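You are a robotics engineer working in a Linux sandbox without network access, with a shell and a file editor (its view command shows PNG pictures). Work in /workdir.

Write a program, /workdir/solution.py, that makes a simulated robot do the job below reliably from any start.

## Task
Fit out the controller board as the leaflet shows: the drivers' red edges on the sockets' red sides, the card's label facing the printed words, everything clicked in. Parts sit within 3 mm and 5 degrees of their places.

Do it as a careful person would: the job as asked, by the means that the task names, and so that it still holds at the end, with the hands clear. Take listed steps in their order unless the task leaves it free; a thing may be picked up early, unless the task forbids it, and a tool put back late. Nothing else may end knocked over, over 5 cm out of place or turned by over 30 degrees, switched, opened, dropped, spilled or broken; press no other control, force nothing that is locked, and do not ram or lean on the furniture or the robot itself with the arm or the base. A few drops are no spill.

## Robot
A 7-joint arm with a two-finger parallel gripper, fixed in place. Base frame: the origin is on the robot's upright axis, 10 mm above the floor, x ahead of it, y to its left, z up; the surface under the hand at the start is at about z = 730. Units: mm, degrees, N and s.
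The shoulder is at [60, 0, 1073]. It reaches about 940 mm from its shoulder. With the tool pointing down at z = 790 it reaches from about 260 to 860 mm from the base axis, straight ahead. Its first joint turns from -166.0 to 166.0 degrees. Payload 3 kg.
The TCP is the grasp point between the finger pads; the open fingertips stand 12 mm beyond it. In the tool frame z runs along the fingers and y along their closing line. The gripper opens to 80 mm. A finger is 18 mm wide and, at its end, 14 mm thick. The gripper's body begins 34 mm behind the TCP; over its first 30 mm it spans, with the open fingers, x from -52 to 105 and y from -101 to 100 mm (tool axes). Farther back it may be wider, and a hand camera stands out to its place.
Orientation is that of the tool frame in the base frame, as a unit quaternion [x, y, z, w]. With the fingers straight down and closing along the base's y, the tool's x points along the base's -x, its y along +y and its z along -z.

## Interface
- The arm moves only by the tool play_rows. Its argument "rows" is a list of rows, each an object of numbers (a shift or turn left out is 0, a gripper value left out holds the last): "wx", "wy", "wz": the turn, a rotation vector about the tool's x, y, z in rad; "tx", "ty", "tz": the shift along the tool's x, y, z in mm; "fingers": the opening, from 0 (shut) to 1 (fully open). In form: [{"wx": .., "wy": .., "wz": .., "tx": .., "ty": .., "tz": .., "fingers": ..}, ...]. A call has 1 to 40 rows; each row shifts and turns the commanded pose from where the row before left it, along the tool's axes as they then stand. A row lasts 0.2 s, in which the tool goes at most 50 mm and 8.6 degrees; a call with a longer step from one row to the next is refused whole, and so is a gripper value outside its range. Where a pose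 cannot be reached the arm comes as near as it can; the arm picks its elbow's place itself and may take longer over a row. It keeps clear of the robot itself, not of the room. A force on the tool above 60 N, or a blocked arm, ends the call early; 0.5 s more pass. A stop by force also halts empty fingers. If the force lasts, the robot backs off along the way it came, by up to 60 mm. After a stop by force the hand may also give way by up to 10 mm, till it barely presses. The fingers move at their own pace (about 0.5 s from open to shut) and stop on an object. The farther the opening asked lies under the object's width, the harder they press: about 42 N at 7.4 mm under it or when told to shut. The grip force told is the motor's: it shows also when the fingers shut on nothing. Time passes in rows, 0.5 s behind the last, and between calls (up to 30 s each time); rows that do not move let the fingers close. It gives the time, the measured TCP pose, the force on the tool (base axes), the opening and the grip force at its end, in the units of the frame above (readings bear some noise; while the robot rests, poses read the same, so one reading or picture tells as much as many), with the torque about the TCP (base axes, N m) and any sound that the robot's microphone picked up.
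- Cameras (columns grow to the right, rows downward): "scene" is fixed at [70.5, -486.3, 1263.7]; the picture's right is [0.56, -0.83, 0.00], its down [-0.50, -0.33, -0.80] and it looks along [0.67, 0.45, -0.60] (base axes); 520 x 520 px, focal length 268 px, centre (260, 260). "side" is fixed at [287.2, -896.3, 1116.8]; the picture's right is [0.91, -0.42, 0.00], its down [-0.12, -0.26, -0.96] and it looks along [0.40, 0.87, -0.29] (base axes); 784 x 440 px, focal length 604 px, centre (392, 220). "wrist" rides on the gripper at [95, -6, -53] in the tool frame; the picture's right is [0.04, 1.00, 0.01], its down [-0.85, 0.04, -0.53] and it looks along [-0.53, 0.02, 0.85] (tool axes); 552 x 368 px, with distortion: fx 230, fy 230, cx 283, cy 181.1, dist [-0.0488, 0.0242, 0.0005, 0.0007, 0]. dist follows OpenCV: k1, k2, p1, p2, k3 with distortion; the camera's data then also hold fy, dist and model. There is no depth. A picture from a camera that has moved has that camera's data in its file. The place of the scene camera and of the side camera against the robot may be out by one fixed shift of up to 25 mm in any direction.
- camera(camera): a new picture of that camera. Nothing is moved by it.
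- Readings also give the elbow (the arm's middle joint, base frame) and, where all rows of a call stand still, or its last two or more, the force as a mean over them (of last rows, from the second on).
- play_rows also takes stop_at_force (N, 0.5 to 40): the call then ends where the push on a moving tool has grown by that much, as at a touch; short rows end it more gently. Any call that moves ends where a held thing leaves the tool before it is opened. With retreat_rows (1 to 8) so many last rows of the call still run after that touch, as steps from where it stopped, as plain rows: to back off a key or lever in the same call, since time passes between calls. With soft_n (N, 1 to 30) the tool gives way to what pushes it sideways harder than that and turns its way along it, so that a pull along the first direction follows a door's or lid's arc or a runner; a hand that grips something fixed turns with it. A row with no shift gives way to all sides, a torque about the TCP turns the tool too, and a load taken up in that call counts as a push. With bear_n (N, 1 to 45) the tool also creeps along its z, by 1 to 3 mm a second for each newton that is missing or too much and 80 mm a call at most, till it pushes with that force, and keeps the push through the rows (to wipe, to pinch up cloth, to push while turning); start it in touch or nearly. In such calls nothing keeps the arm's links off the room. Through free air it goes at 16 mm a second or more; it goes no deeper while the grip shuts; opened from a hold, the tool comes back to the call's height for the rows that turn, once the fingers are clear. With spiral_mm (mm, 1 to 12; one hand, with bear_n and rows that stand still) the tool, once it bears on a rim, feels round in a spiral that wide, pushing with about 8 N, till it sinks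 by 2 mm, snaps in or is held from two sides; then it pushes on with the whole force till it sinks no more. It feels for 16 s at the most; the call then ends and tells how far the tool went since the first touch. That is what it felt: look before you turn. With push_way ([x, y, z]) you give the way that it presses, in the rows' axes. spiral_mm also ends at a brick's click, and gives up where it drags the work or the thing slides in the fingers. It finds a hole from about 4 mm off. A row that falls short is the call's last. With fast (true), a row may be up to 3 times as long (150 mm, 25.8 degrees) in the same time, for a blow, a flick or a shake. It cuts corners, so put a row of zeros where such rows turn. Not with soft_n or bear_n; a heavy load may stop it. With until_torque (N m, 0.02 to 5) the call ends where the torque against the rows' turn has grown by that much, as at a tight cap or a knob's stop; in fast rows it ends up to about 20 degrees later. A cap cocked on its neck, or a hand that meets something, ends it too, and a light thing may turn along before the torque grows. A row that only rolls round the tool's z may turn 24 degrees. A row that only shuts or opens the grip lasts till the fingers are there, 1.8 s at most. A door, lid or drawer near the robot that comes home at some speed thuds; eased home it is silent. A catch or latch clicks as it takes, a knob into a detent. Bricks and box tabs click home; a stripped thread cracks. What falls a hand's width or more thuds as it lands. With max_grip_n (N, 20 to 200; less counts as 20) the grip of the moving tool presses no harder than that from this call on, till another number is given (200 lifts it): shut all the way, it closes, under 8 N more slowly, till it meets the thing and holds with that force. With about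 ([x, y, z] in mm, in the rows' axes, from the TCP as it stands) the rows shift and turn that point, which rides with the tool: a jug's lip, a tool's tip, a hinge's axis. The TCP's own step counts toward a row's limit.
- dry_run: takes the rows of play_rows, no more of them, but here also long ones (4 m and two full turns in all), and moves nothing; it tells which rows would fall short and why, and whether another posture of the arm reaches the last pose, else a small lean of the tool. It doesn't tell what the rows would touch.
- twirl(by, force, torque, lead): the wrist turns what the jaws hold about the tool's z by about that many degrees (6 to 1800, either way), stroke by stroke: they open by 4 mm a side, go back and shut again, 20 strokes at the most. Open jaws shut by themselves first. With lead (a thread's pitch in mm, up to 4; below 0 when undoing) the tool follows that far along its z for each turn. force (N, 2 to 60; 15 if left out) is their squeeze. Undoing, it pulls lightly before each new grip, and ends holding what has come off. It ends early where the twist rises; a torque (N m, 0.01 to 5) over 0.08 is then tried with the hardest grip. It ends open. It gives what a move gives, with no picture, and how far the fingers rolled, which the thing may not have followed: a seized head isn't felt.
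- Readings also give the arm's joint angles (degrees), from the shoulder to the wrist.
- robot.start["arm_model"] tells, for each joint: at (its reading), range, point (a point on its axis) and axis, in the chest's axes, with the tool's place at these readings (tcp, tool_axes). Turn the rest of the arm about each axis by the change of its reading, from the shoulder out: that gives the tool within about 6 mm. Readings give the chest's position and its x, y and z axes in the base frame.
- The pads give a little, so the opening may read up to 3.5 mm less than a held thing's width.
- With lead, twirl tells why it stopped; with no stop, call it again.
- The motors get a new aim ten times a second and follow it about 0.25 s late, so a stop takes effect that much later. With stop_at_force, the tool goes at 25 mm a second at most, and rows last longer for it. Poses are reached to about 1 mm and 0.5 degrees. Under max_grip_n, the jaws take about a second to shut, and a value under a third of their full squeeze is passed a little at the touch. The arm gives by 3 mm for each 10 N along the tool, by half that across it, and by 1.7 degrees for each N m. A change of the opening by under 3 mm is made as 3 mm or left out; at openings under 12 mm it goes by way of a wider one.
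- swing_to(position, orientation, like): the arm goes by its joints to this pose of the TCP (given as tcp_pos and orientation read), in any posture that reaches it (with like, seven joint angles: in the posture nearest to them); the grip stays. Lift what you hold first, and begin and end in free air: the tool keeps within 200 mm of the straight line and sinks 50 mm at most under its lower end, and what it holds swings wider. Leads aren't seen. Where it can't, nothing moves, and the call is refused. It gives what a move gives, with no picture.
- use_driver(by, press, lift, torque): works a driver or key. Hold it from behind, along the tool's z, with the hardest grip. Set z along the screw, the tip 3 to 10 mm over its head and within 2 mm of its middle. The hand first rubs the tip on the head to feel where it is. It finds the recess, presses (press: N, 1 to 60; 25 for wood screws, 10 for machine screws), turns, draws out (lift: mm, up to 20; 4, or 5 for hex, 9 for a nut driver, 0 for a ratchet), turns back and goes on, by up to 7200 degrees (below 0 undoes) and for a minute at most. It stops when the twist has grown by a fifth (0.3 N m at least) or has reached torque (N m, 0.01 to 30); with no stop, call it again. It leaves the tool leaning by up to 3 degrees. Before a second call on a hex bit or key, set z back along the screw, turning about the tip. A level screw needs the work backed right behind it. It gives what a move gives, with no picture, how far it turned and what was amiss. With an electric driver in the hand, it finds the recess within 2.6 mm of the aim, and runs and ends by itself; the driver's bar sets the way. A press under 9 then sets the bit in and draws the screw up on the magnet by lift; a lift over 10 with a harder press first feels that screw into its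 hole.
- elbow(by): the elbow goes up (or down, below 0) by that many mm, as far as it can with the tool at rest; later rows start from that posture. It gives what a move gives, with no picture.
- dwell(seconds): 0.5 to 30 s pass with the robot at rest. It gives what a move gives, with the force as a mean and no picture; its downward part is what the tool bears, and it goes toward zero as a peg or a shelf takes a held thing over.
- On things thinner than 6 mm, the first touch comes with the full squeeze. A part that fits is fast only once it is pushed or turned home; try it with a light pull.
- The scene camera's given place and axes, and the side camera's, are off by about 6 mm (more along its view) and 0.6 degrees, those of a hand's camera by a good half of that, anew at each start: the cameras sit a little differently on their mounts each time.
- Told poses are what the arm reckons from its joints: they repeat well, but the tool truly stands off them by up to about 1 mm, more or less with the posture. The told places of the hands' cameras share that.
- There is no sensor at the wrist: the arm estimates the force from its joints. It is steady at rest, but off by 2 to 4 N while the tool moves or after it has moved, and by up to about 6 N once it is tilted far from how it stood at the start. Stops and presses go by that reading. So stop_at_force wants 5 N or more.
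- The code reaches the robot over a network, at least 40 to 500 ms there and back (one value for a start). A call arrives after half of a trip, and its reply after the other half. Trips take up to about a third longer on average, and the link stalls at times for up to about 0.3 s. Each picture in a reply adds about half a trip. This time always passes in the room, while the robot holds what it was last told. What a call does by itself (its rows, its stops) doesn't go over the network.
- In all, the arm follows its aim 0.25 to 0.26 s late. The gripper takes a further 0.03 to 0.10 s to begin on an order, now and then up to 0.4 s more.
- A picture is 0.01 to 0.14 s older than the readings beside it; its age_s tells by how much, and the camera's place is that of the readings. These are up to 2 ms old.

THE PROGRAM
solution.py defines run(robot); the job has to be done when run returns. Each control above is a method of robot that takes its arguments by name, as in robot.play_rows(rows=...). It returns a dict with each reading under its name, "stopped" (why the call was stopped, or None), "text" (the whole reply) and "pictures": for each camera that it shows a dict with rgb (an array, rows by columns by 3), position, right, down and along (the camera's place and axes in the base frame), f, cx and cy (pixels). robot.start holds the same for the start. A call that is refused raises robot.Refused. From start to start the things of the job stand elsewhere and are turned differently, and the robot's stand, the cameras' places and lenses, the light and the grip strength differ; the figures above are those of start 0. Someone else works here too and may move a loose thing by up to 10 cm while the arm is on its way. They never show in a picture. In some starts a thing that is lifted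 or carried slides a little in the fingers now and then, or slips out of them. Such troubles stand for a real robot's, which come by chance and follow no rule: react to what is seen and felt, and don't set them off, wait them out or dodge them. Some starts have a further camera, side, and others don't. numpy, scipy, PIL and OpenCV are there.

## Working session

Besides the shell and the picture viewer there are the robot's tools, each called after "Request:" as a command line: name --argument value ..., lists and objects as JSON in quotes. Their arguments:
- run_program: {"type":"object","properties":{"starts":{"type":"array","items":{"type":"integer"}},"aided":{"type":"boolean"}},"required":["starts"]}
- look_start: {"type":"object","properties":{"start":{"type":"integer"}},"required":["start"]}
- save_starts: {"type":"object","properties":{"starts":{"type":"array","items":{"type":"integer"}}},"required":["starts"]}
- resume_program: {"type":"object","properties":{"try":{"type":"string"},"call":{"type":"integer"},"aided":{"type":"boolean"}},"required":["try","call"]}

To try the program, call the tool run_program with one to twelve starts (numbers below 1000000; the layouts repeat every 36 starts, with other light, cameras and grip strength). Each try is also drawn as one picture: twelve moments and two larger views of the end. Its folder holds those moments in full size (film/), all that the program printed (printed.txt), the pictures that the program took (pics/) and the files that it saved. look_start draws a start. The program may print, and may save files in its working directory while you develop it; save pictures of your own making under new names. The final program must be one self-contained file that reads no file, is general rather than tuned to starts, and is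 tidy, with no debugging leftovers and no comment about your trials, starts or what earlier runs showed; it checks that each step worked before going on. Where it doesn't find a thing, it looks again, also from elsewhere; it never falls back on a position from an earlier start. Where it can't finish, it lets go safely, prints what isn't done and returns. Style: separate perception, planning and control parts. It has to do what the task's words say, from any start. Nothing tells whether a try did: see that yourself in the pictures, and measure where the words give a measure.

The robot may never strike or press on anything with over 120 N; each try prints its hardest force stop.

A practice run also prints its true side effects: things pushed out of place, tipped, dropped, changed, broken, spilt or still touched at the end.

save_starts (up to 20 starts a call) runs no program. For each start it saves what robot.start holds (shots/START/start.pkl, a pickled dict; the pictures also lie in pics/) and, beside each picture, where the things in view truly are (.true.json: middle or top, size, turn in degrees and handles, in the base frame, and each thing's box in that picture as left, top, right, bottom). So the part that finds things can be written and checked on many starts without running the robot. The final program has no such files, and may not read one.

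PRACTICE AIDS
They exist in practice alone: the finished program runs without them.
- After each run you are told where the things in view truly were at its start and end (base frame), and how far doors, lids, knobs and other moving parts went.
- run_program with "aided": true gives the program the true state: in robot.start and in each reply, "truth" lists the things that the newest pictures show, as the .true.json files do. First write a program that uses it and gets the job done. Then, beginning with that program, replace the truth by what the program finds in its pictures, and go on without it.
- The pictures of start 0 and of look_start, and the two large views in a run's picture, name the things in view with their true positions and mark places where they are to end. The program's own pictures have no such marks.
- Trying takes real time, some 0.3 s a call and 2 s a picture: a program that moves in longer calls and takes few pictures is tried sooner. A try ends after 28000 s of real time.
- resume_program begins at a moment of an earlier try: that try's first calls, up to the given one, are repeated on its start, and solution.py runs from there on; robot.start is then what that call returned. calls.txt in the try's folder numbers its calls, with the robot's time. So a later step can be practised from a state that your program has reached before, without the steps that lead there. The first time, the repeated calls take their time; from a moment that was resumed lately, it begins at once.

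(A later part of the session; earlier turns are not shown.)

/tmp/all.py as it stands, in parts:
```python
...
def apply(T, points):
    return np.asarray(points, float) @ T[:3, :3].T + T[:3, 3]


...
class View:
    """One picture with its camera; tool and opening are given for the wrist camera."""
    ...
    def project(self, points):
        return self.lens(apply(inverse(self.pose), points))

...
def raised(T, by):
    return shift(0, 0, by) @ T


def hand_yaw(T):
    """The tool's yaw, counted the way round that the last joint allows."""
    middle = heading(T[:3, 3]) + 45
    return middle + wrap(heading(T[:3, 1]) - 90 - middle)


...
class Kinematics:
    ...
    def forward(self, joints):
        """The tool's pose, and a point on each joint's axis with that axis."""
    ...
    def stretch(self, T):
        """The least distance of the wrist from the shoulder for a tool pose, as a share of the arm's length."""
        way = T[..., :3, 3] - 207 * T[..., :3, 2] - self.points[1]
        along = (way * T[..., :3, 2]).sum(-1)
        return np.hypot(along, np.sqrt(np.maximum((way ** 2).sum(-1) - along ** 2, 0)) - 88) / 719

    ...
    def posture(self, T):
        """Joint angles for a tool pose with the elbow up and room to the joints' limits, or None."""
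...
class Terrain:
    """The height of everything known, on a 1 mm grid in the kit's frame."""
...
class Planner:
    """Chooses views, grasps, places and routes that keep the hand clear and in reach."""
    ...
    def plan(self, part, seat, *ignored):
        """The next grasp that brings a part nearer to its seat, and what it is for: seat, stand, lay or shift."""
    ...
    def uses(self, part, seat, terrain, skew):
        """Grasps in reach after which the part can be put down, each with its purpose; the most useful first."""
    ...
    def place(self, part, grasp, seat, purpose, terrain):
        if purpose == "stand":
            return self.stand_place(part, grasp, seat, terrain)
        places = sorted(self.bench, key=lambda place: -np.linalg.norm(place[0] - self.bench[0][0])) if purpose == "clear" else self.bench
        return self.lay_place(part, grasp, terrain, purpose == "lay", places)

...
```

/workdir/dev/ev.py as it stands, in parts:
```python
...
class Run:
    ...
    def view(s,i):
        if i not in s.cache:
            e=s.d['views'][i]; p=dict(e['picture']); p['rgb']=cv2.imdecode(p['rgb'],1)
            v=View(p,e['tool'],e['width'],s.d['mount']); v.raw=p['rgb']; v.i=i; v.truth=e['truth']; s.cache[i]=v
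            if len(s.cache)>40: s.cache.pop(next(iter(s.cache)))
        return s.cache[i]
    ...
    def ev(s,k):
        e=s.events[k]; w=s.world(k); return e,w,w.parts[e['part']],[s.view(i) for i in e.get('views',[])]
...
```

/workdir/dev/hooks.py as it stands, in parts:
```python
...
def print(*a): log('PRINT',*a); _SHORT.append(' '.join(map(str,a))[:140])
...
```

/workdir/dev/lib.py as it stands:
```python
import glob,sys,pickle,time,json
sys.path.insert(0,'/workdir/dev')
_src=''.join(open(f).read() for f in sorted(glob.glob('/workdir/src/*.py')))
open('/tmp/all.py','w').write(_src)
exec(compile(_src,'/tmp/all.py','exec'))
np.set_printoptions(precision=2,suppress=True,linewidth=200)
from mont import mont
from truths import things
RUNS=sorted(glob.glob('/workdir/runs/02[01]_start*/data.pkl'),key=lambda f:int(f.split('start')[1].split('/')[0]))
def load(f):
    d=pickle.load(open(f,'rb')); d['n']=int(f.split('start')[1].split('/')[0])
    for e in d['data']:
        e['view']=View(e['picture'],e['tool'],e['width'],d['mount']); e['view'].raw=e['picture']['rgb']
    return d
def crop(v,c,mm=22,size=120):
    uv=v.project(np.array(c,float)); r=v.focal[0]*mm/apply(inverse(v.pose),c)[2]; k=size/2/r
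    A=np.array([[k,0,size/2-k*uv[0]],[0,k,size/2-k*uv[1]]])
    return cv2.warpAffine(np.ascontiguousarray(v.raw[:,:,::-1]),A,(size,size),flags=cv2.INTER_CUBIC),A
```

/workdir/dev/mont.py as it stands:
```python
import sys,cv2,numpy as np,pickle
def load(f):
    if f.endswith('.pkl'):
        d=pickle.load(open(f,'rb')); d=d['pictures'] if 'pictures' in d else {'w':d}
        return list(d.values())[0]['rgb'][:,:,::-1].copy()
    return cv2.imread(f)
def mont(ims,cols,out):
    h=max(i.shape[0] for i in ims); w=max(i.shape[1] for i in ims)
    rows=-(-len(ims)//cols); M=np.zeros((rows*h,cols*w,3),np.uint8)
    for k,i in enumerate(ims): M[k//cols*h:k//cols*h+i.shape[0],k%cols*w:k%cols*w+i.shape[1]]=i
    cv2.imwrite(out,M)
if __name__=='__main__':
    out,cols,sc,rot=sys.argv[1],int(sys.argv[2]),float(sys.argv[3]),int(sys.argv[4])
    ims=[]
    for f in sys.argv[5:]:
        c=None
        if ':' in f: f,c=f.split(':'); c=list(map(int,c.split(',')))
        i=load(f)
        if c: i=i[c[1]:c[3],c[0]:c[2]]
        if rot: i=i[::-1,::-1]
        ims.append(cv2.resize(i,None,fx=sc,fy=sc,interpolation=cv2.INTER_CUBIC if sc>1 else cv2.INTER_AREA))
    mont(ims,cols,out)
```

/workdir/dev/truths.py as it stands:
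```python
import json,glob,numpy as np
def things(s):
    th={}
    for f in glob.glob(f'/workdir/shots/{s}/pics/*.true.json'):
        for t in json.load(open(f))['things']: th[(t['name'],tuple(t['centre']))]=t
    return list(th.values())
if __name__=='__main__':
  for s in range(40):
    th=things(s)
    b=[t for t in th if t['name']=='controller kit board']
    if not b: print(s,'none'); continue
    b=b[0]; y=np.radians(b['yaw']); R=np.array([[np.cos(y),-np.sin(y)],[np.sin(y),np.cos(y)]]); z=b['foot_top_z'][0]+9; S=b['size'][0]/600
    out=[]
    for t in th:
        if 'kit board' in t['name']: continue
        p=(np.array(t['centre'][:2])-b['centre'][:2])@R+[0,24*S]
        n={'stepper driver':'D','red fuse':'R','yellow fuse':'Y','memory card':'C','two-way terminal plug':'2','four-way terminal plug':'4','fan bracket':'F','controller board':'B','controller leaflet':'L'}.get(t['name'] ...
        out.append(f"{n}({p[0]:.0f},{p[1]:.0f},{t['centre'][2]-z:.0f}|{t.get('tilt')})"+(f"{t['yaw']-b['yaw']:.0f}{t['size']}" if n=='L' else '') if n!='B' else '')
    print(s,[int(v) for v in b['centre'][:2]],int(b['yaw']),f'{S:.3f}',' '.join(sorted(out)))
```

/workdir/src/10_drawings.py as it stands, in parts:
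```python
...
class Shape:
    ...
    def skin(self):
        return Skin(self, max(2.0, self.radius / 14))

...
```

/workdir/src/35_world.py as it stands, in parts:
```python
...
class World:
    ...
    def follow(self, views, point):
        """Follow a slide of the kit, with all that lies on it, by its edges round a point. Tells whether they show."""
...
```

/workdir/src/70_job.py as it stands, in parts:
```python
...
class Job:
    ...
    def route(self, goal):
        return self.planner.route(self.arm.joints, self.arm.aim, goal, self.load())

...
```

```bash
cd /workdir && W=170 dev/lg 033_start27 | sed -n '/FIT driver 5/,$p' | tail -22 | head -14; echo; W=150 dev/lg 033_start30 | sed -n '/FIT driver 5/,/FIT the red/p' | grep -v -E "swing_to|creep|grip|hold" | head -24; echo;  W=150 dev/lg 033_start28 | grep -E "FIT|plan" | cut -d' ' -f1,3- | cut -c1-90 | awk '{print}' | head -70
```

```text
[362 607s] FIT the red fuse
[366 615s] follow [69, 70] True [-0.2 -0.1] 0.01 sc 0.12 sh 0.83
[366 615s] search fuser ev 54 v [69, 70] at [247.2 73.9 1.8] tilt 88 m 2.31 c 0.96 p 0.76 e 0.87 rest T [-1. -0.7 -0.2] tilt 88
[366 615s] plan fuser ev 55 shift tilt -33 yaw -175 m -0.06 bite 0.11 w 18.5 open 33.7 0.7s
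[370 633s] play_rows ['out of reach, approached as far as the arm can: row 4 (row 4: joint 7 at its end (1 is at the shoulder); short by 1.0 mm'] F [1.0, -0.7, 1.1] w 33.
[370 633s] PRINT the red fuse: the fingers met something on the way down; trying again.
[371 634s] PRINT the red fuse: there is no way to look at a place; trying again.
[372 638s] PRINT the red fuse: there is no way to look at a place; trying again.
[373 642s] play_rows ['out of reach, approached as far as the arm can: row 1 (row 1: joint 7 at its end (1 is at the shoulder); short by 10.0 m'] F [-0.2, -1.5, -0.8] w 3
[373 642s] PRINT the red fuse: there is no way to look at a place; trying again.
[374 646s] play_rows ['out of reach, approached as far as the arm can: row 2 (row 2: joint 7 at its end (1 is at the shoulder); short by 8.0 mm'] F [-0.6, 0.3, -1.6] w 33
[374 646s] PRINT the red fuse: there is no way to look at a place; trying again.
[375 649s] play_rows ['out of reach, approached as far as the arm can: row 2 (row 2: joint 7 at its end (1 is at the shoulder); short by 9.0 mm'] F [-1.3, 0.6, -1.7] w 33
[375 649s] PRINT the red fuse: there is no way to look at a place; trying again.

[338 553s] FIT driver 5
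[342 560s] follow [68, 69] True [ 1.6 -1.9] 0.10 sc 0.13 sh 0.68
[342 560s] search driver ev 59 v [68, 69] at [-251.6 145.1 1.4] tilt 121 m 1.64 c 0.52 p 0.74 e 0.75 free T [ 0.6 -0.3 0.9] tilt 120
[346 565s] follow [68, 69, 70, 71] True [-0.1 0. ] 0.02 sc 0.16 sh 0.64
[346 565s] search driver ev 60 v [68, 69, 70, 71] at [-251.5 144.9 1.9] tilt 122 m 1.49 c 0.51 p 0.73 e 0.63 free T [ 0.5 -0.5 1.4] tilt 120
[346 565s] plan driver ev 61 lay tilt -0 yaw 12 m 0.84 bite 0.84 w 19.7 open 32.9 0.3s
[366 597s] search driver ev 63 v [73, 74] at [ -6.7 -200.2 -1.2] tilt 104 m 1.77 c 0.53 p 0.69 e 0.79 rest T [ 0. -0.7 1.3] tilt 104
[366 597s] plan driver ev 64 stand tilt -56 yaw 134 m 0.56 bite 0.66 w 19.7 open 32.8 0.5s
[386 624s] search driver ev 66 v [76, 77] at [ -6.2 -199.9 -1.2] tilt 104 m 1.77 c 0.52 p 0.70 e 0.80 rest T [ 0.6 -0.9 1.3] tilt 104
[386 624s] plan driver ev 67 stand tilt -56 yaw 134 m 0.56 bite 0.67 w 19.7 open 32.8 0.4s
[405 650s] search driver ev 69 v [79, 80] at [ -6.4 -199.9 -1.5] tilt 104 m 1.77 c 0.52 p 0.70 e 0.80 rest T [ 0.4 -0.7 1.1] tilt 104
[405 650s] plan driver ev 70 stand tilt -56 yaw 133 m 0.54 bite 0.65 w 19.7 open 32.8 0.3s
[424 676s] search driver ev 72 v [82, 83] at [ -6.5 -200. -1.3] tilt 104 m 1.68 c 0.51 p 0.70 e 0.72 rest T [ 0.2 -0.7 1.2] tilt 104
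[424 676s] plan driver ev 73 stand tilt -56 yaw 134 m 0.55 bite 0.66 w 19.7 open 32.8 1.0s
[443 701s] search driver ev 75 v [85, 86] at [ -6. -200.5 -1.2] tilt 104 m 1.79 c 0.51 p 0.70 e 0.82 rest T [ 0.3 -1.4 1.3] tilt 104
[443 701s] plan driver ev 76 stand tilt -56 yaw 134 m 0.56 bite 0.67 w 19.7 open 32.8 0.9s
[462 727s] search driver ev 78 v [88, 89] at [ -6.1 -200. -1.5] tilt 104 m 1.71 c 0.52 p 0.70 e 0.74 rest T [ 0.6 -0.9 1.1] tilt 104
[462 727s] plan driver ev 79 stand tilt -56 yaw 133 m 0.54 bite 0.65 w 19.7 open 32.8 0.3s
[484 756s] search driver ev 81 v [91, 92] at [ -5.6 -200.6 -1.3] tilt 104 m 1.76 c 0.53 p 0.70 e 0.78 rest T [ 0.5 -0.8 1.2] tilt 104
[484 756s] plan driver ev 82 stand tilt -56 yaw 134 m 0.55 bite 0.66 w 19.7 open 32.8 0.4s
[503 782s] search driver ev 84 v [94, 95] at [ -6. -200.2 -1.4] tilt 104 m 1.71 c 0.53 p 0.70 e 0.73 rest T [ 0.5 -1.2 1.1] tilt 104
[503 782s] plan driver ev 85 stand tilt -56 yaw 133 m 0.55 bite 0.65 w 19.7 open 32.8 0.3s
[523 808s] search driver ev 87 v [97, 98] at [ -6.7 -200.2 -1.1] tilt 104 m 1.71 c 0.50 p 0.69 e 0.77 rest T [-0. -0.7 1.4] tilt 104
[523 808s] plan driver ev 88 stand tilt -56 yaw 134 m 0.56 bite 0.67 w 19.7 open 32.8 0.3s

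[42 FIT driver 1
[46 plan driver ev 13 lay tilt -0 yaw 112 m 0.81 bite 0.86 w 14.7 open 28.0 0.7s
[65 plan driver ev 16 stand tilt -56 yaw 134 m 0.78 bite 1.01 w 14.7 open 28.0 0.3s
[84 plan driver ev 19 stand tilt -56 yaw 133 m 0.78 bite 1.01 w 14.7 open 28.0 0.3s
[103 plan driver ev 22 stand tilt -56 yaw 134 m 0.78 bite 1.01 w 14.7 open 28.0 0.3s
[122 plan driver ev 25 seat tilt -0 yaw 44 m 1.00 bite 1.00 w 13.5 open 24.5 0.0s
[154 FIT driver 2
[158 plan driver ev 29 stand tilt -56 yaw 156 m 0.73 bite 0.87 w 19.6 open 32.8 0.4s
[177 plan driver ev 32 stand tilt -56 yaw 135 m 0.53 bite 0.64 w 19.6 open 32.7 0.3s
[197 plan driver ev 35 stand tilt -56 yaw 134 m 0.53 bite 0.64 w 19.6 open 32.7 0.4s
[216 plan driver ev 38 stand tilt -56 yaw 133 m 0.53 bite 0.63 w 19.6 open 32.7 0.5s
[235 plan driver ev 41 stand tilt -56 yaw 133 m 0.54 bite 0.64 w 19.6 open 32.7 0.4s
[254 plan driver ev 44 stand tilt -56 yaw 133 m 0.54 bite 0.64 w 19.6 open 32.8 0.3s
[273 plan driver ev 47 stand tilt -56 yaw 133 m 0.53 bite 0.63 w 19.6 open 32.7 0.4s
[292 plan driver ev 50 stand tilt -56 yaw 133 m 0.53 bite 0.63 w 19.6 open 32.7 0.5s
[312 plan driver ev 53 stand tilt -56 yaw 133 m 0.54 bite 0.64 w 19.6 open 32.7 0.3s
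[329 plan driver ev 56 stand tilt -56 yaw 133 m 0.53 bite 0.64 w 19.6 open 32.7 0.3s
[348 plan driver ev 59 stand tilt -56 yaw 134 m 0.54 bite 0.64 w 19.6 open 32.7 0.7s
[367 plan driver ev 62 stand tilt -56 yaw 133 m 0.52 bite 0.63 w 19.6 open 32.8 0.4s
[386 plan driver ev 65 stand tilt -56 yaw 133 m 0.53 bite 0.64 w 19.6 open 32.7 0.3s
[408 plan driver ev 68 stand tilt -56 yaw 134 m 0.53 bite 0.64 w 19.6 open 32.7 0.4s
[427 plan driver ev 71 stand tilt -56 yaw 133 m 0.55 bite 0.65 w 19.6 open 32.8 0.5s
[446 plan driver ev 74 seat tilt -0 yaw 133 m 1.00 bite 1.00 w 13.5 open 24.5 0.0s
[474 FIT driver 3
[478 plan driver ev 78 lay tilt 8 yaw 20 m 0.94 bite 1.25 w 19.6 open 32.7 0.8s
[497 plan driver ev 81 stand tilt -56 yaw 140 m 0.53 bite 0.64 w 19.6 open 32.7 0.3s
[516 plan driver ev 84 stand tilt -56 yaw 134 m 0.53 bite 0.63 w 19.6 open 32.7 0.4s
[535 plan driver ev 87 stand tilt -56 yaw 134 m 0.55 bite 0.66 w 19.6 open 32.8 0.3s
[554 plan driver ev 90 stand tilt -56 yaw 133 m 0.53 bite 0.63 w 19.6 open 32.7 0.3s
[573 plan driver ev 93 stand tilt -56 yaw 134 m 0.55 bite 0.65 w 19.6 open 32.8 0.5s
[592 plan driver ev 96 stand tilt -56 yaw 133 m 0.54 bite 0.65 w 19.6 open 32.7 0.3s
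[610 plan driver ev 99 stand tilt -56 yaw 134 m 0.53 bite 0.64 w 19.6 open 32.8 0.4s
[629 plan driver ev 102 stand tilt -56 yaw 134 m 0.54 bite 0.65 w 19.6 open 32.8 0.3s
[649 plan driver ev 105 stand tilt -56 yaw 134 m 0.53 bite 0.63 w 19.6 open 32.7 0.5s
[668 plan driver ev 108 seat tilt 0 yaw 122 m 1.00 bite 1.00 w 13.5 open 24.5 0.0s
[698 FIT driver 4
[702 plan driver ev 112 lay tilt -0 yaw -34 m 1.00 bite 1.16 w 19.6 open 32.7 0.3s
[721 plan driver ev 115 stand tilt -56 yaw 134 m 0.52 bite 0.62 w 19.6 open 32.7 0.4s
[740 plan driver ev 118 seat tilt -0 yaw 133 m 1.00 bite 1.00 w 13.5 open 24.5 0.0s
[768 FIT driver 5
[772 plan driver ev 122 lay tilt 8 yaw 23 m 1.00 bite 1.38 w 14.7 open 27.9 0.6s
[791 plan driver ev 125 stand tilt -56 yaw 133 m 0.77 bite 1.00 w 14.7 open 28.0 0.4s
[809 plan driver ev 128 stand tilt -56 yaw 132 m 0.77 bite 1.00 w 14.7 open 28.0 0.3s
[832 plan driver ev 131 seat tilt 0 yaw 221 m 1.00 bite 1.00 w 13.5 open 24.5 0.0s
[860 FIT the red fuse
[864 plan fuser ev 135 stand tilt -48 yaw 142 m 0.06 bite 0.19 w 18.4 open 27.4 0.3s
[937 plan fuser ev 138 lay tilt -0 yaw 39 m 0.79 bite 0.77 w 18.4 open 31.4 0.3s
[956 plan fuser ev 141 stand tilt -48 yaw 135 m 0.21 bite 0.22 w 18.4 open 31.4 0.2s
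[1009 plan fuser ev 144 seat tilt 0 yaw 135 m 1.00 bite 1.00 w 4.8 open 15.8 0.0s
[1039 FIT the yellow fuse
[1043 plan fusey ev 148 lay tilt -0 yaw 17 m 0.52 bite 0.83 w 18.4 open 23.4 0.3s
[1064 plan fusey ev 151 stand tilt -48 yaw 132 m 0.21 bite 0.22 w 18.4 open 31.4 0.2s
[1115 plan fusey ev 154 seat tilt 0 yaw 135 m 1.00 bite 1.00 w 4.8 open 15.8 0.0s
[1145 FIT the card
[1149 plan card ev 158 seat tilt -0 yaw -47 m 1.00 bite 1.00 w 2.0 open 13.0 0.0s
[1174 FIT the two-way plug
[1178 plan plug2 ev 162 lay tilt -0 yaw 73 m 0.89 bite 1.94 w 14.5 open 27.5 0.3s
[1197 plan plug2 ev 165 stand tilt -52 yaw 133 m 0.80 bite 2.16 w 14.5 open 27.5 0.3s
[1218 plan plug2 ev 168 seat tilt 0 yaw 223 m 1.00 bite 1.00 w 12.2 open 23.2 0.0s
[1242 FIT the four-way plug
[1246 plan plug4 ev 172 stand tilt 37 yaw -12 m 0.26 bite 0.42 w 29.0 open 38.1 0.3s
[1282 plan plug4 ev 175 stand tilt 33 yaw 163 m 0.82 bite 1.51 w 29.0 open 42.1 0.3s
[1301 plan plug4 ev 178 seat tilt 0 yaw 43 m 1.00 bite 1.00 w 12.2 open 23.2 0.0s
[1326 FIT the fan
[1330 plan fan ev 182 seat tilt 0 yaw 111 m 1.00 bite 1.00 w 38.7 open 49.7 0.0s
```

```bash
cd /workdir && W=230 dev/lg 033_start29 | grep -B7 -A4 "95 N"; echo;  W=230 dev/lg 033_start33 | grep -B9 -A6 "play_rows.*blocked"
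```

```text
[585 1022s] grip 3.9
[590 1030s] follow [102, 103] True [ 0.5 -0.4] 0.03 sc 0.23 sh 0.87
[590 1030s] hold fusey ev 84 v [102, 103] [0. 0. 0.] T [-0.6 -0.1 0.3] tilt 1 
[594 1037s] touch r6 F [0.2, -1.1, 1.7] w 3.9 q [ -34 30 1 124 -1 25 -117]
[594 1037s] lower 7.7 xy [-0.1 -0.1] tilt 0 F [ 0.2 -1.1 1.7]
[595 1039s] press 5 False h 6.2 F [-1.1 -1. 5.6]
[601 1048s] press 21 False h 5.3 F [-0.9 0.8 24.7]
[606 1056s] play_rows ['heard: snap', 'stopped in row 3: the force on the tool passed its limit at 95 N (the readings are from after the stop); the commanded p'] F [-0.6, -1.0, 0.3] w 3.9 q [ -35 31 2 124 -1 23 -117]
[606 1056s] press 50 True h 0.4 F [-1.1 -0.5 1.4]
[613 1066s] follow [104, 105] True [-0. -0.] -0.06 sc 0.22 sh 0.86
[613 1066s] refine fusey ev 85 v [104, 105] at [-35.3 -27.5 21. ] tilt 1 m 2.02 c 0.98 p 0.00 e 0.83 free T [-0.3 -0.1 0.6] tilt 0
[613 1066s] off [ 0.1 0. -0. ] 0.5

[801 1335s] FIT the four-way plug
[805 1341s] follow [125, 126] True [-0.9 -0.2] -0.04 sc 0.12 sh 0.69
[805 1341s] search plug4 ev 100 v [125, 126] at [124.1 -58.9 6. ] tilt 90 m 1.75 c 0.77 p 0.26 e 0.75 rest T [0. 0.4 0.5] tilt 90
[805 1341s] plan plug4 ev 101 stand tilt 26 yaw 145 m 0.30 bite 0.41 w 28.0 open 37.1 0.3s
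[811 1353s] creep 0.4 xy [ 0.1 -0.4] tilt 26 F [1.4 0.8 1.6]
[812 1354s] grip 27.3
[815 1357s] hold plug4 ev 102 v [127] [0. 0. 0.] T [-0.1 -0.2 0.5] tilt 90 
[817 1362s] swing_to [] F [-0.5, -0.1, -0.6] w 27.3 q [ -26 23 -19 139 -30 -1 -130]
[819 1364s] swing_to [] F [0.4, -0.4, 1.9] w 27.3 q [ -6 28 -33 144 2 -12 -148]
[820 1367s] play_rows ['the forearm leant on something, up to 227 N', 'stopped in row 8: the arm was blocked (forearm on something outside); the commanded pose is now the measured one'] F [-0.6, 1.1, -0.3] w 27.3 q [ 33 67 -44 148
[820 1367s] PRINT the four-way plug: stopped in row 8: the arm was blocked (forearm on something outside); the commanded pose is now the measured one; trying again.
[823 1370s] hold plug4 ev 103 v [128] [0. 0. 0.] T [0.4 0. 0.4] tilt 2 
[826 1380s] creep 0.7 xy [-0.4 0.1] tilt 26 F [0.1 1.2 0.7]
[832 1388s] search plug4 ev 104 v [129, 130] at [ 83. -201. -2.7] tilt 90 m 1.67 c 0.76 p 0.23 e 0.69 rest T [-0.1 -0.3 -0.1] tilt 90
[832 1388s] plan plug4 ev 105 stand tilt -52 yaw 93 m 0.78 bite 1.68 w 28.0 open 41.0 0.5s
[838 1402s] creep 0.3 xy [0.8 0.5] tilt -52 F [-1.3 -0.2 2.5]
```

```bash
cd /workdir && grep -E "^\[(81[2-9]|82[0-6]) " runs/033_start33/log.txt | grep -o -E "^\[[0-9]+ [0-9]+s\]|q \[.*" | paste -s | cut -c1-600; ls runs/033_start33/film | tr '\n' ' '; grep -l "leant" runs/*/log.txt; grep -h "leant" runs/*/log.txt | cut -c1-140; sed -n 812,824p runs/033_start33/calls.txt | paste -s; cd dev; cat > /tmp/a.py <<'E'
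from ev import *
def tilt(T): return np.degrees(np.arctan2(-T[2,0],-T[2,2]))
r=Run('033_start33'); kin=Kinematics(r.d['start'])
print(kin.limits.T)
e,w,part,_=r.ev(101); P=Planner(kin,w); seat=w.seats[e['seat']]
g,why=P.plan(part,seat); part.pose=None; terrain=Terrain(w); pl=P.place(part,g,seat,why,terrain)
print(tilt(pl.tool),hand_yaw(pl.tool),pl.tool[:3,3],kin.posture(pl.tool),'table',w.table)
A=r.view(127).tool; q=kin.posture(A); print(A[:3,3],tilt(A),hand_yaw(A),q)
load=apply(g.hold,part.shape.skin.points[::5])
for leg in P.route(q,A,raised(pl.tool,14),load):
    print('leg')
    for T in leg.poses:
        q=kin.follow(q,T); pts=kin.forward(q)[1]; print(T[:3,3].astype(int),'t%.0f y%.0f'%(tilt(T),hand_yaw(T)),q.astype(int),'elbow',pts[3].astype(int),'wrist',pts[5].astype(int))
    if leg.posture is not None: q=leg.posture; print('->',q.astype(int))
E
./py /tmp/a.py
```

```text
[812 1354s]	[815 1357s]	[817 1362s]	q [ -26   23  -19  139  -30   -1 -130]	[819 1364s]	q [  -6   28  -33  144    2  -12 -148]	[820 1367s]	q [  33   67  -44  148   47  -28 -126]	[820 1367s]	[823 1370s]	[826 1380s]
00_0s.png 01_45s.png 02_120s.png 03_172s.png 04_245s.png 05_387s.png 06_536s.png 07_815s.png 08_954s.png 09_1117s.png 10_1378s.png 11_1564s.png runs/033_start33/log.txt
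[820 1367s]     play_rows ['the forearm leant on something, up to 227 N', 'stopped in row 8: the arm was blocked (forearm on something outsi
812 1353.7 s play_rows	813 1354.8 s play_rows	814 1356.6 s play_rows	815 1356.8 s camera	816 1360.1 s play_rows	817 1361.5 s swing_to	818 1362.9 s play_rows	819 1364.5 s swing_to	820 1367.0 s play_rows	821 1368.3 s play_rows	822 1370.2 s play_rows	823 1370.4 s camera	824 1377.9 s play_rows
[[-164.  -99. -164.    6. -164.  -33. -209.]
 [ 164.   99.  164.  174.  164.  179.  119.]]
-61.92210797061611 93.1286985904453 [ 380.12 -345.8   769.12] [ -25.85   29.06   -7.9   142.27 -122.31   53.76   -6.17] table 744.1599221424472
[ 535.5 -402.3  816.8] 26.026258326890822 144.90364104031252 [ -39.52   47.23   -0.14   83.11   -2.05   75.61 -183.56]
leg
[ 535 -402  816] t26 y145 [ -39   47    0   83   -2   75 -183] elbow [ 282 -183 1227] wrist [ 548 -404 1041]
[ 535 -402  816] t26 y145 [ -39   47    0   83   -2   75 -183] elbow [ 282 -183 1227] wrist [ 548 -404 1041]
[ 523 -397  816] t19 y141 [ -40   40    0   94    0   63 -181] elbow [ 265 -173 1258] wrist [ 513 -386 1041]
[ 511 -393  816] t12 y137 [ -40   35    0  105    0   51 -178] elbow [ 249 -163 1282] wrist [ 480 -366 1037]
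[ 499 -389  816] t6 y133 [ -40   31   -1  114    1   40 -175] elbow [ 237 -152 1300] wrist [ 449 -344 1031]
[ 487 -384  818] t-1 y129 [ -39   27   -2  122    1   29 -172] elbow [ 227 -141 1314] wrist [ 421 -321 1023]
[ 475 -380  820] t-8 y125 [ -37   25   -4  129    0   18 -166] elbow [ 222 -131 1324] wrist [ 394 -299 1013]
[ 463 -376  821] t-15 y121 [ -31   23  -10  135   -2    7 -159] elbow [ 224 -118 1328] wrist [ 369 -278 1000]
[ 451 -371  821] t-21 y117 [ -20   24  -21  140   -4   -3 -150] elbow [ 238  -98 1328] wrist [ 347 -260  986]
[ 451 -371  821] t-21 y117 [ -20   24  -21  140   -4   -3 -150] elbow [ 238  -98 1328] wrist [ 347 -260  986]
-> [ -24   24  -21  139  -23   -2 -135]
leg
[ 451 -371  821] t-21 y117 [ -24   24  -21  139  -23   -2 -135] elbow [ 230 -109 1329] wrist [ 336 -280  991]
[ 439 -367  822] t-28 y113 [  -3   29  -41  143  -23  -12 -125] elbow [ 266  -67 1316] wrist [ 318 -264  981]
[ 439 -367  822] t-28 y113 [  -3   29  -41  143  -23  -12 -125] elbow [ 266  -67 1316] wrist [ 318 -264  981]
-> [  -7   27  -31  144    6  -12 -152]
leg
[ 439 -367  822] t-28 y113 [  -7   27  -31  144    6  -12 -152] elbow [ 263  -69 1319] wrist [ 337 -230  968]
[ 427 -363  822] t-35 y109 [   1   32  -37  147   12  -21 -148] elbow [ 287  -42 1303] wrist [ 325 -208  949]
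[ 415 -358  822] t-42 y105 [   9   38  -40  149   21  -27 -145] elbow [ 311  -13 1281] wrist [ 317 -186  929]
[ 404 -354  821] t-48 y101 [  21   49  -49  151   18  -30 -128] elbow [ 338   44 1238] wrist [ 299 -180  918]
[ 392 -350  820] t-55 y97 [  28   57  -49  152   29  -30 -123] elbow [ 349   88 1195] wrist [ 295 -162  898]
[ 380 -345  819] t-62 y93 [  36   67  -49  151   40  -26 -120] elbow [ 348  136 1144] wrist [ 293 -146  877]
[ 380 -345  819] t-62 y93 [  36   67  -49  151   40  -26 -120] elbow [ 348  136 1144] wrist [ 293 -146  877]
[ 380 -345  783] t-62 y93 [  34   72  -45  148   42  -26 -117] elbow [ 356  132 1111] wrist [ 291 -148  844]
```

```bash
cd /workdir/dev; cat > /tmp/a.py <<'E'
from lib import *
s=pickle.load(open('../shots/33/start.pkl','rb')); kin=Kinematics(s); ims=[]
q=np.array([33,67,-44,148,47,-28,-126.]); T,pts,_=kin.forward(q); print(pts.astype(int),T[:3,3])
for n,p in s['pictures'].items():
    print(n,p['position']); v=View(p); im=np.ascontiguousarray(p['rgb'][:,:,::-1]); im=np.uint8(255*(im/255)**0.6)
    uv=np.int32(v.project(np.vstack([pts,T[:3,3]])))
    if n!='wrist': cv2.polylines(im,[uv],False,(0,0,255),2)
    ims.append(cv2.resize(im,None,fx=520/im.shape[0],fy=520/im.shape[0]))
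cv2.imwrite('/tmp/o.png',np.hstack([i for i,n in zip(ims,s['pictures']) if n!='wrist']))
E
./py /tmp/a.py
```

```text
[[  60    0 1073]
 [  60    0 1073]
 [ 304  158 1196]
 [ 354  123 1141]
 [ 305 -135  850]
 [ 305 -135  850]
 [ 383 -249  843]] [ 390.25 -335.98  793.63]
scene [ 410.2 -640.2 1427.5]
wrist [ 252.5 -281.8 1062.7]
side [  557.6 -1096.   1120.3]
```

View /tmp/o.png

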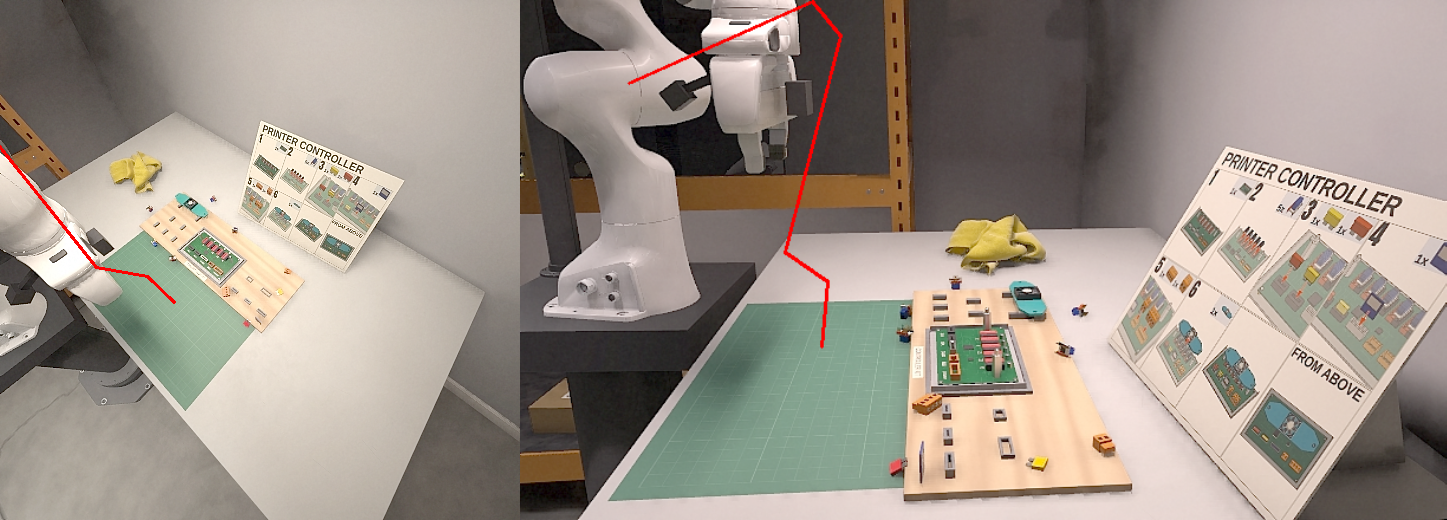

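```bash
cd /workdir/dev; grep -E "^\[(36[0-9]|37[0-6]) " ../runs/033_start27/log.txt | grep -o -E "^\[[0-9]+ [0-9]+s\]|q \[.*" | paste -s | cut -c1-600; cat > /tmp/a.py <<'E'
from ev import *
def tilt(T): return np.degrees(np.arctan2(-T[2,0],-T[2,2]))
r=Run('033_start27'); kin=Kinematics(r.d['start'])
T,pts,ax=kin.forward(np.array([33,67,-44,148,47,-28,-126.])); print(ax[5])
e,w,part,_=r.ev(55); P=Planner(kin,w); seat=w.seats[e['seat']]
g,why=P.plan(part,seat); print(g.skew,g.merit,kin.posture(g.tool),kin.stretch(g.tool))
A=r.view(70).tool; q=kin.posture(A); print(A[:3,3],tilt(A),hand_yaw(A),q)
for leg in P.route(q,A,raised(g.tool,27)):
    print('leg')
    for T in leg.poses:
        q=kin.follow(q,T); print(T[:3,3].astype(int),'t%.0f y%.0f'%(tilt(T),hand_yaw(T)),q.astype(int))
    if leg.posture is not None: q=leg.posture; print('->',q.astype(int))
print(kin.follow(q,g.tool))
terrain=Terrain(w,part)
for skew in (0,15,-15,30,-30,45,-45):
    for g,why in itertools.islice(P.uses(part,seat,terrain,skew),1): print(skew,why,'t%.0f y%.0f m%.2f b%.2f'%(tilt(g.tool),hand_yaw(g.tool),g.merit,g.bite),kin.posture(g.tool))
E
./py /tmp/a.py; cat exp_swing.py | head -30; cat ../runs/024_start4/printed.txt | cut -c1-300 | head -20
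```

```text
[362 607s]	[362 607s]	[362 607s]	[362 607s]	[366 615s]	[366 615s]	[366 615s]	[370 633s]	q [-19  73 -39  63  80  35 118]	[370 633s]	[371 634s]	[372 638s]	[373 642s]	q [-13  74 -51  66  88  42 118]	[373 642s]	[374 646s]	q [-12  72 -51  67  88  43 119]	[374 646s]	[375 649s]	q [-11  72 -55  68  90  45 118]	[375 649s]	[376 653s]	q [-10  72 -55  68  89  46 119]	[376 653s]
[ 0.57  0.44 -0.7 ]
-15 -0.055175804316397264 [-48.62  72.92   5.    52.87  34.92  38.51 102.66] 0.9715235686567644
[ 591.5 -563.5  809.8] -0.1065356160732522 136.82273463608084 [ -46.65   61.59    0.01   60.53    0.05   57.77 -183.5 ]
leg
[ 591 -563  809] t-0 y137 [ -46   61    0   60    0   57 -183]
[ 591 -563  809] t-0 y137 [ -46   61    0   60    0   57 -183]
[ 579 -534  811] t-0 y138 [ -45   54    0   74    0   51 -183]
[ 567 -505  812] t-0 y139 [ -45   48    0   84    0   46 -183]
[ 555 -476  814] t-0 y141 [ -44   43    0   93    0   42 -183]
[ 543 -447  815] t-0 y142 [ -43   38    1  101   -1   39 -183]
[ 532 -417  817] t-0 y143 [ -43   34    1  108   -1   36 -183]
[ 520 -388  818] t-0 y144 [ -42   31    2  115   -1   33 -183]
[ 508 -359  820] t-0 y146 [ -41   27    2  121   -2   30 -182]
[ 496 -330  821] t-0 y147 [ -40   24    2  127   -2   28 -182]
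[ 496 -330  821] t-1 y139 [ -38   23    1  128   -1   26 -175]
[ 496 -330  821] t-2 y131 [ -36   23    0  128    0   25 -167]
[ 496 -330  821] t-3 y123 [ -34   23   -2  129    0   24 -159]
[ 496 -330  821] t-3 y115 [ -32   23   -4  129    0   23 -152]
[ 496 -330  821] t-4 y107 [ -29   23   -7  129    0   23 -143]
[ 496 -330  821] t-5 y99 [ -26   23   -9  130    0   22 -135]
[ 496 -330  821] t-6 y92 [ -23   24  -12  130    0   22 -127]
[ 496 -330  821] t-7 y84 [ -20   24  -15  129    0   23 -118]
[ 496 -330  821] t-8 y76 [ -17   24  -18  129    1   24 -110]
[ 496 -330  821] t-8 y68 [ -14   25  -20  128    1   25 -102]
[ 496 -330  821] t-9 y60 [-11  26 -23 128   1  27 -94]
[ 496 -330  821] t-10 y52 [ -9  27 -25 127   2  29 -86]
[ 496 -330  821] t-11 y44 [ -7  27 -27 125   3  31 -79]
[ 496 -330  821] t-12 y36 [ -5  28 -28 124   4  34 -72]
[ 496 -330  821] t-12 y28 [ -4  29 -30 123   6  36 -65]
[ 496 -330  821] t-13 y21 [ -3  30 -31 121   7  39 -58]
[ 496 -330  821] t-14 y13 [ -2  31 -32 119   9  42 -52]
[ 496 -330  821] t-15 y5 [ -1  32 -33 118  11  46 -46]
[ 496 -330  821] t-16 y-3 [ -1  34 -34 116  13  49 -40]
[ 496 -330  821] t-17 y-11 [ -1  35 -34 114  16  52 -34]
[ 496 -330  821] t-17 y-19 [ -2  35 -35 113  18  54 -29]
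[ 496 -330  821] t-18 y-27 [ -2  36 -35 112  20  57 -23]
[ 496 -330  821] t-19 y-35 [ -3  37 -36 110  23  59 -18]
[ 496 -330  821] t-20 y-42 [ -3  38 -36 109  26  61 -12]
[ 496 -330  821] t-21 y-50 [ -4  38 -36 109  29  63  -7]
[ 496 -330  821] t-21 y-58 [ -4  38 -37 108  32  64  -2]
[ 496 -330  821] t-22 y-66 [ -5  38 -37 109  35  65   3]
[ 496 -330  821] t-23 y-74 [ -6  38 -37 109  38  66   8]
[ 496 -330  821] t-24 y-82 [ -6  38 -37 110  41  66  13]
[ 496 -330  821] t-25 y-90 [ -6  37 -38 111  45  65  17]
[ 496 -330  851] t-25 y-90 [ -5  34 -40 111  42  67  19]
-> [-43  27   1 113  20  57  33]
leg
[ 496 -330  821] t-25 y-90 [-43  30   1 113  21  55  32]
[ 496 -330  821] t-26 y-98 [-43  29   1 115  25  53  36]
[ 496 -330  821] t-26 y-106 [-44  29   1 116  29  50  40]
[ 496 -330  821] t-27 y-113 [-44  28   1 118  34  48  43]
[ 496 -330  821] t-28 y-121 [-45  27   2 120  38  45  47]
[ 496 -330  821] t-29 y-129 [-45  26   2 123  44  41  49]
[ 496 -330  821] t-30 y-137 [-45  25   3 125  49  38  52]
[ 496 -330  821] t-31 y-145 [-46  24   4 126  55  34  54]
[ 496 -330  821] t-31 y-153 [-46  24   6 128  62  29  55]
[ 496 -330  821] t-32 y-161 [-46  23   7 129  70  25  55]
[ 496 -330  821] t-33 y-169 [-46  23   9 130  79  21  55]
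[ 515 -357  818] t-33 y-169 [-46  27   8 124  74  21  59]
[ 535 -383  815] t-33 y-170 [-45  31   6 118  70  22  64]
[ 554 -410  812] t-33 y-171 [-45  35   4 112  66  24  69]
[ 573 -437  812] t-33 y-172 [-44  38   2 106  62  26  73]
[ 593 -463  812] t-33 y-172 [-43  43   0  98  59  28  78]
[ 612 -490  808] t-33 y-173 [-42  48   0  90  56  30  83]
[ 631 -517  808] t-33 y-174 [-42  53  -2  81  53  34  87]
[ 651 -543  808] t-33 y-175 [-42  59  -4  71  50  37  93]
[ 670 -570  808] t-33 y-175 [-42  67  -6  56  47  42  99]
[ 670 -570  808] t-33 y-175 [-42  67  -6  56  47  42  99]
[ 670 -570  794] t-33 y-175 [-42  69  -6  55  47  42  99]
[-43.06  73.27  -5.65  51.77  47.52  41.66  98.91]
0 lay t26 y-70 m-0.27 b0.13 [-39.87  69.31  -3.81  60.48 -19.07  28.78  44.89]
15 shift t16 y-55 m-0.29 b0.22 [-42.38  73.86  -0.62  49.07  -4.42  41.54  15.81]
-15 shift t-33 y-175 m-0.06 b0.11 [-48.62  72.92   5.    52.87  34.92  38.51 102.66]
30 shift t-16 y140 m-0.35 b0.22 [ -43.34   73.47    0.15   49.94    1.03   40.61 -183.64]
45 shift t16 y-25 m-0.40 b0.22 [-44.31  74.37   0.87  47.96   6.3   42.67 -22.89]
-45 shift t26 y-25 m-0.10 b0.14 [-45.07  70.02   2.92  60.08  12.9   25.84 -29.72]

def run(robot):
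    np.set_printoptions(precision=0,suppress=True,linewidth=200)
    arm=Arm(robot); kin=Kinematics(robot.start)
    def show(t): print(t,arm.joints,'pref',kin.posture(arm.aim),'gap %.1f %.1f'%gap(arm.aim,arm.tool))
    def swing(T):
        q=kin.posture(T)
        r=robot.swing_to(position=T[:3,3].tolist(),orientation=Rotation.from_matrix(T[:3,:3]).as_quat().tolist(),like=q.tolist())
        arm.note(r); arm.aim=T; show('swing t=%.1f'%r['t']); return r
    spot=np.array([480,-40,830.])
    for k in range(3):
        for tilt in (0,-56,33,0):
            try: arm.move(hand(spot,88,tilt))
            except Trouble as e: print(e)
            show(f'tilt {tilt}')
    r=swing(hand(spot,88,0)); print(r['text'])
    arm.play([arm.aim]); show('still')
    arm.play([raised(arm.aim,5)]); show('up')
    swing(hand(spot,88,-56)); swing(hand(spot,88,33)); swing(hand(spot,88,33)); arm.move(raised(arm.aim,-30)); show('down')
    swing(hand(spot+[100,100,60],-100,0)); swing(hand(spot+[100,100,60],190,0))
tilt 0 [  20.   10.  -24.  152.   12.   20. -103.] pref [ -5.   9.   0. 152.   0.  19. -94.] gap 0.5 0.1
tilt -56 [ 65.  30. -50. 142. -43.  46. -35.] pref [ 15.  20.  -3. 139. -63.  63. -23.] gap 0.2 0.2
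tilt 33 [  -1.   13.  -13.  143.   54.   46. -147.] pref [ -16.   13.    2.  144.   50.   43. -145.] gap 0.4 0.1
tilt 0 [  18.   10.  -21.  152.   11.   20. -101.] pref [ -6.   9.   0. 152.   0.  19. -94.] gap 0.5 0.1
tilt 0 [  18.   10.  -21.  152.   11.   20. -101.] pref [ -6.   9.   0. 152.   0.  19. -94.] gap 0.5 0.2
tilt -56 [ 62.  29. -48. 141. -46.  48. -33.] pref [ 15.  20.  -3. 139. -63.  63. -23.] gap 0.5 0.3
tilt 33 [  -3.   13.  -11.  143.   53.   46. -147.] pref [ -16.   13.    2.  144.   50.   43. -145.] gap 0.4 0.2
tilt 0 [  16.   10.  -20.  152.    9.   20. -100.] pref [ -5.   9.  -0. 152.  -0.  19. -93.] gap 0.2 0.1
tilt 0 [  16.   10.  -20.  152.    9.   20. -100.] pref [ -5.   9.  -0. 152.  -0.  19. -93.] gap 0.1 0.1
tilt -56 [ 58.  27. -44. 141. -48.  50. -32.] pref [ 15.  20.  -3. 139. -63.  63. -23.] gap 0.4 0.1
tilt 33 [  -5.   13.   -9.  143.   53.   45. -147.] pref [ -16.   13.    2.  144.   50.   43. -145.] gap 0.2 0.1
tilt 0 [  14.    9.  -18.  152.    9.   19. -100.] pref [ -5.   9.   0. 152.   0.  19. -94.] gap 0.1 0.1
swing t=28.3 [ -5.   9.  -0. 152.   1.  19. -94.] pref [ -5.   9.  -0. 152.  -0.  19. -93.] gap 0.7 0.3
t: 28.3
tcp_pos: [479.6, -40.2, 829.5]
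orientation: [-0.695, 0.719, 0.002, 0.001]
wrist_force: [1.2, 0.5, 0.8]
wrist_torque: [0.15, 0.05, -0.01]
width: 79.9
gripper_force: 0.1
```

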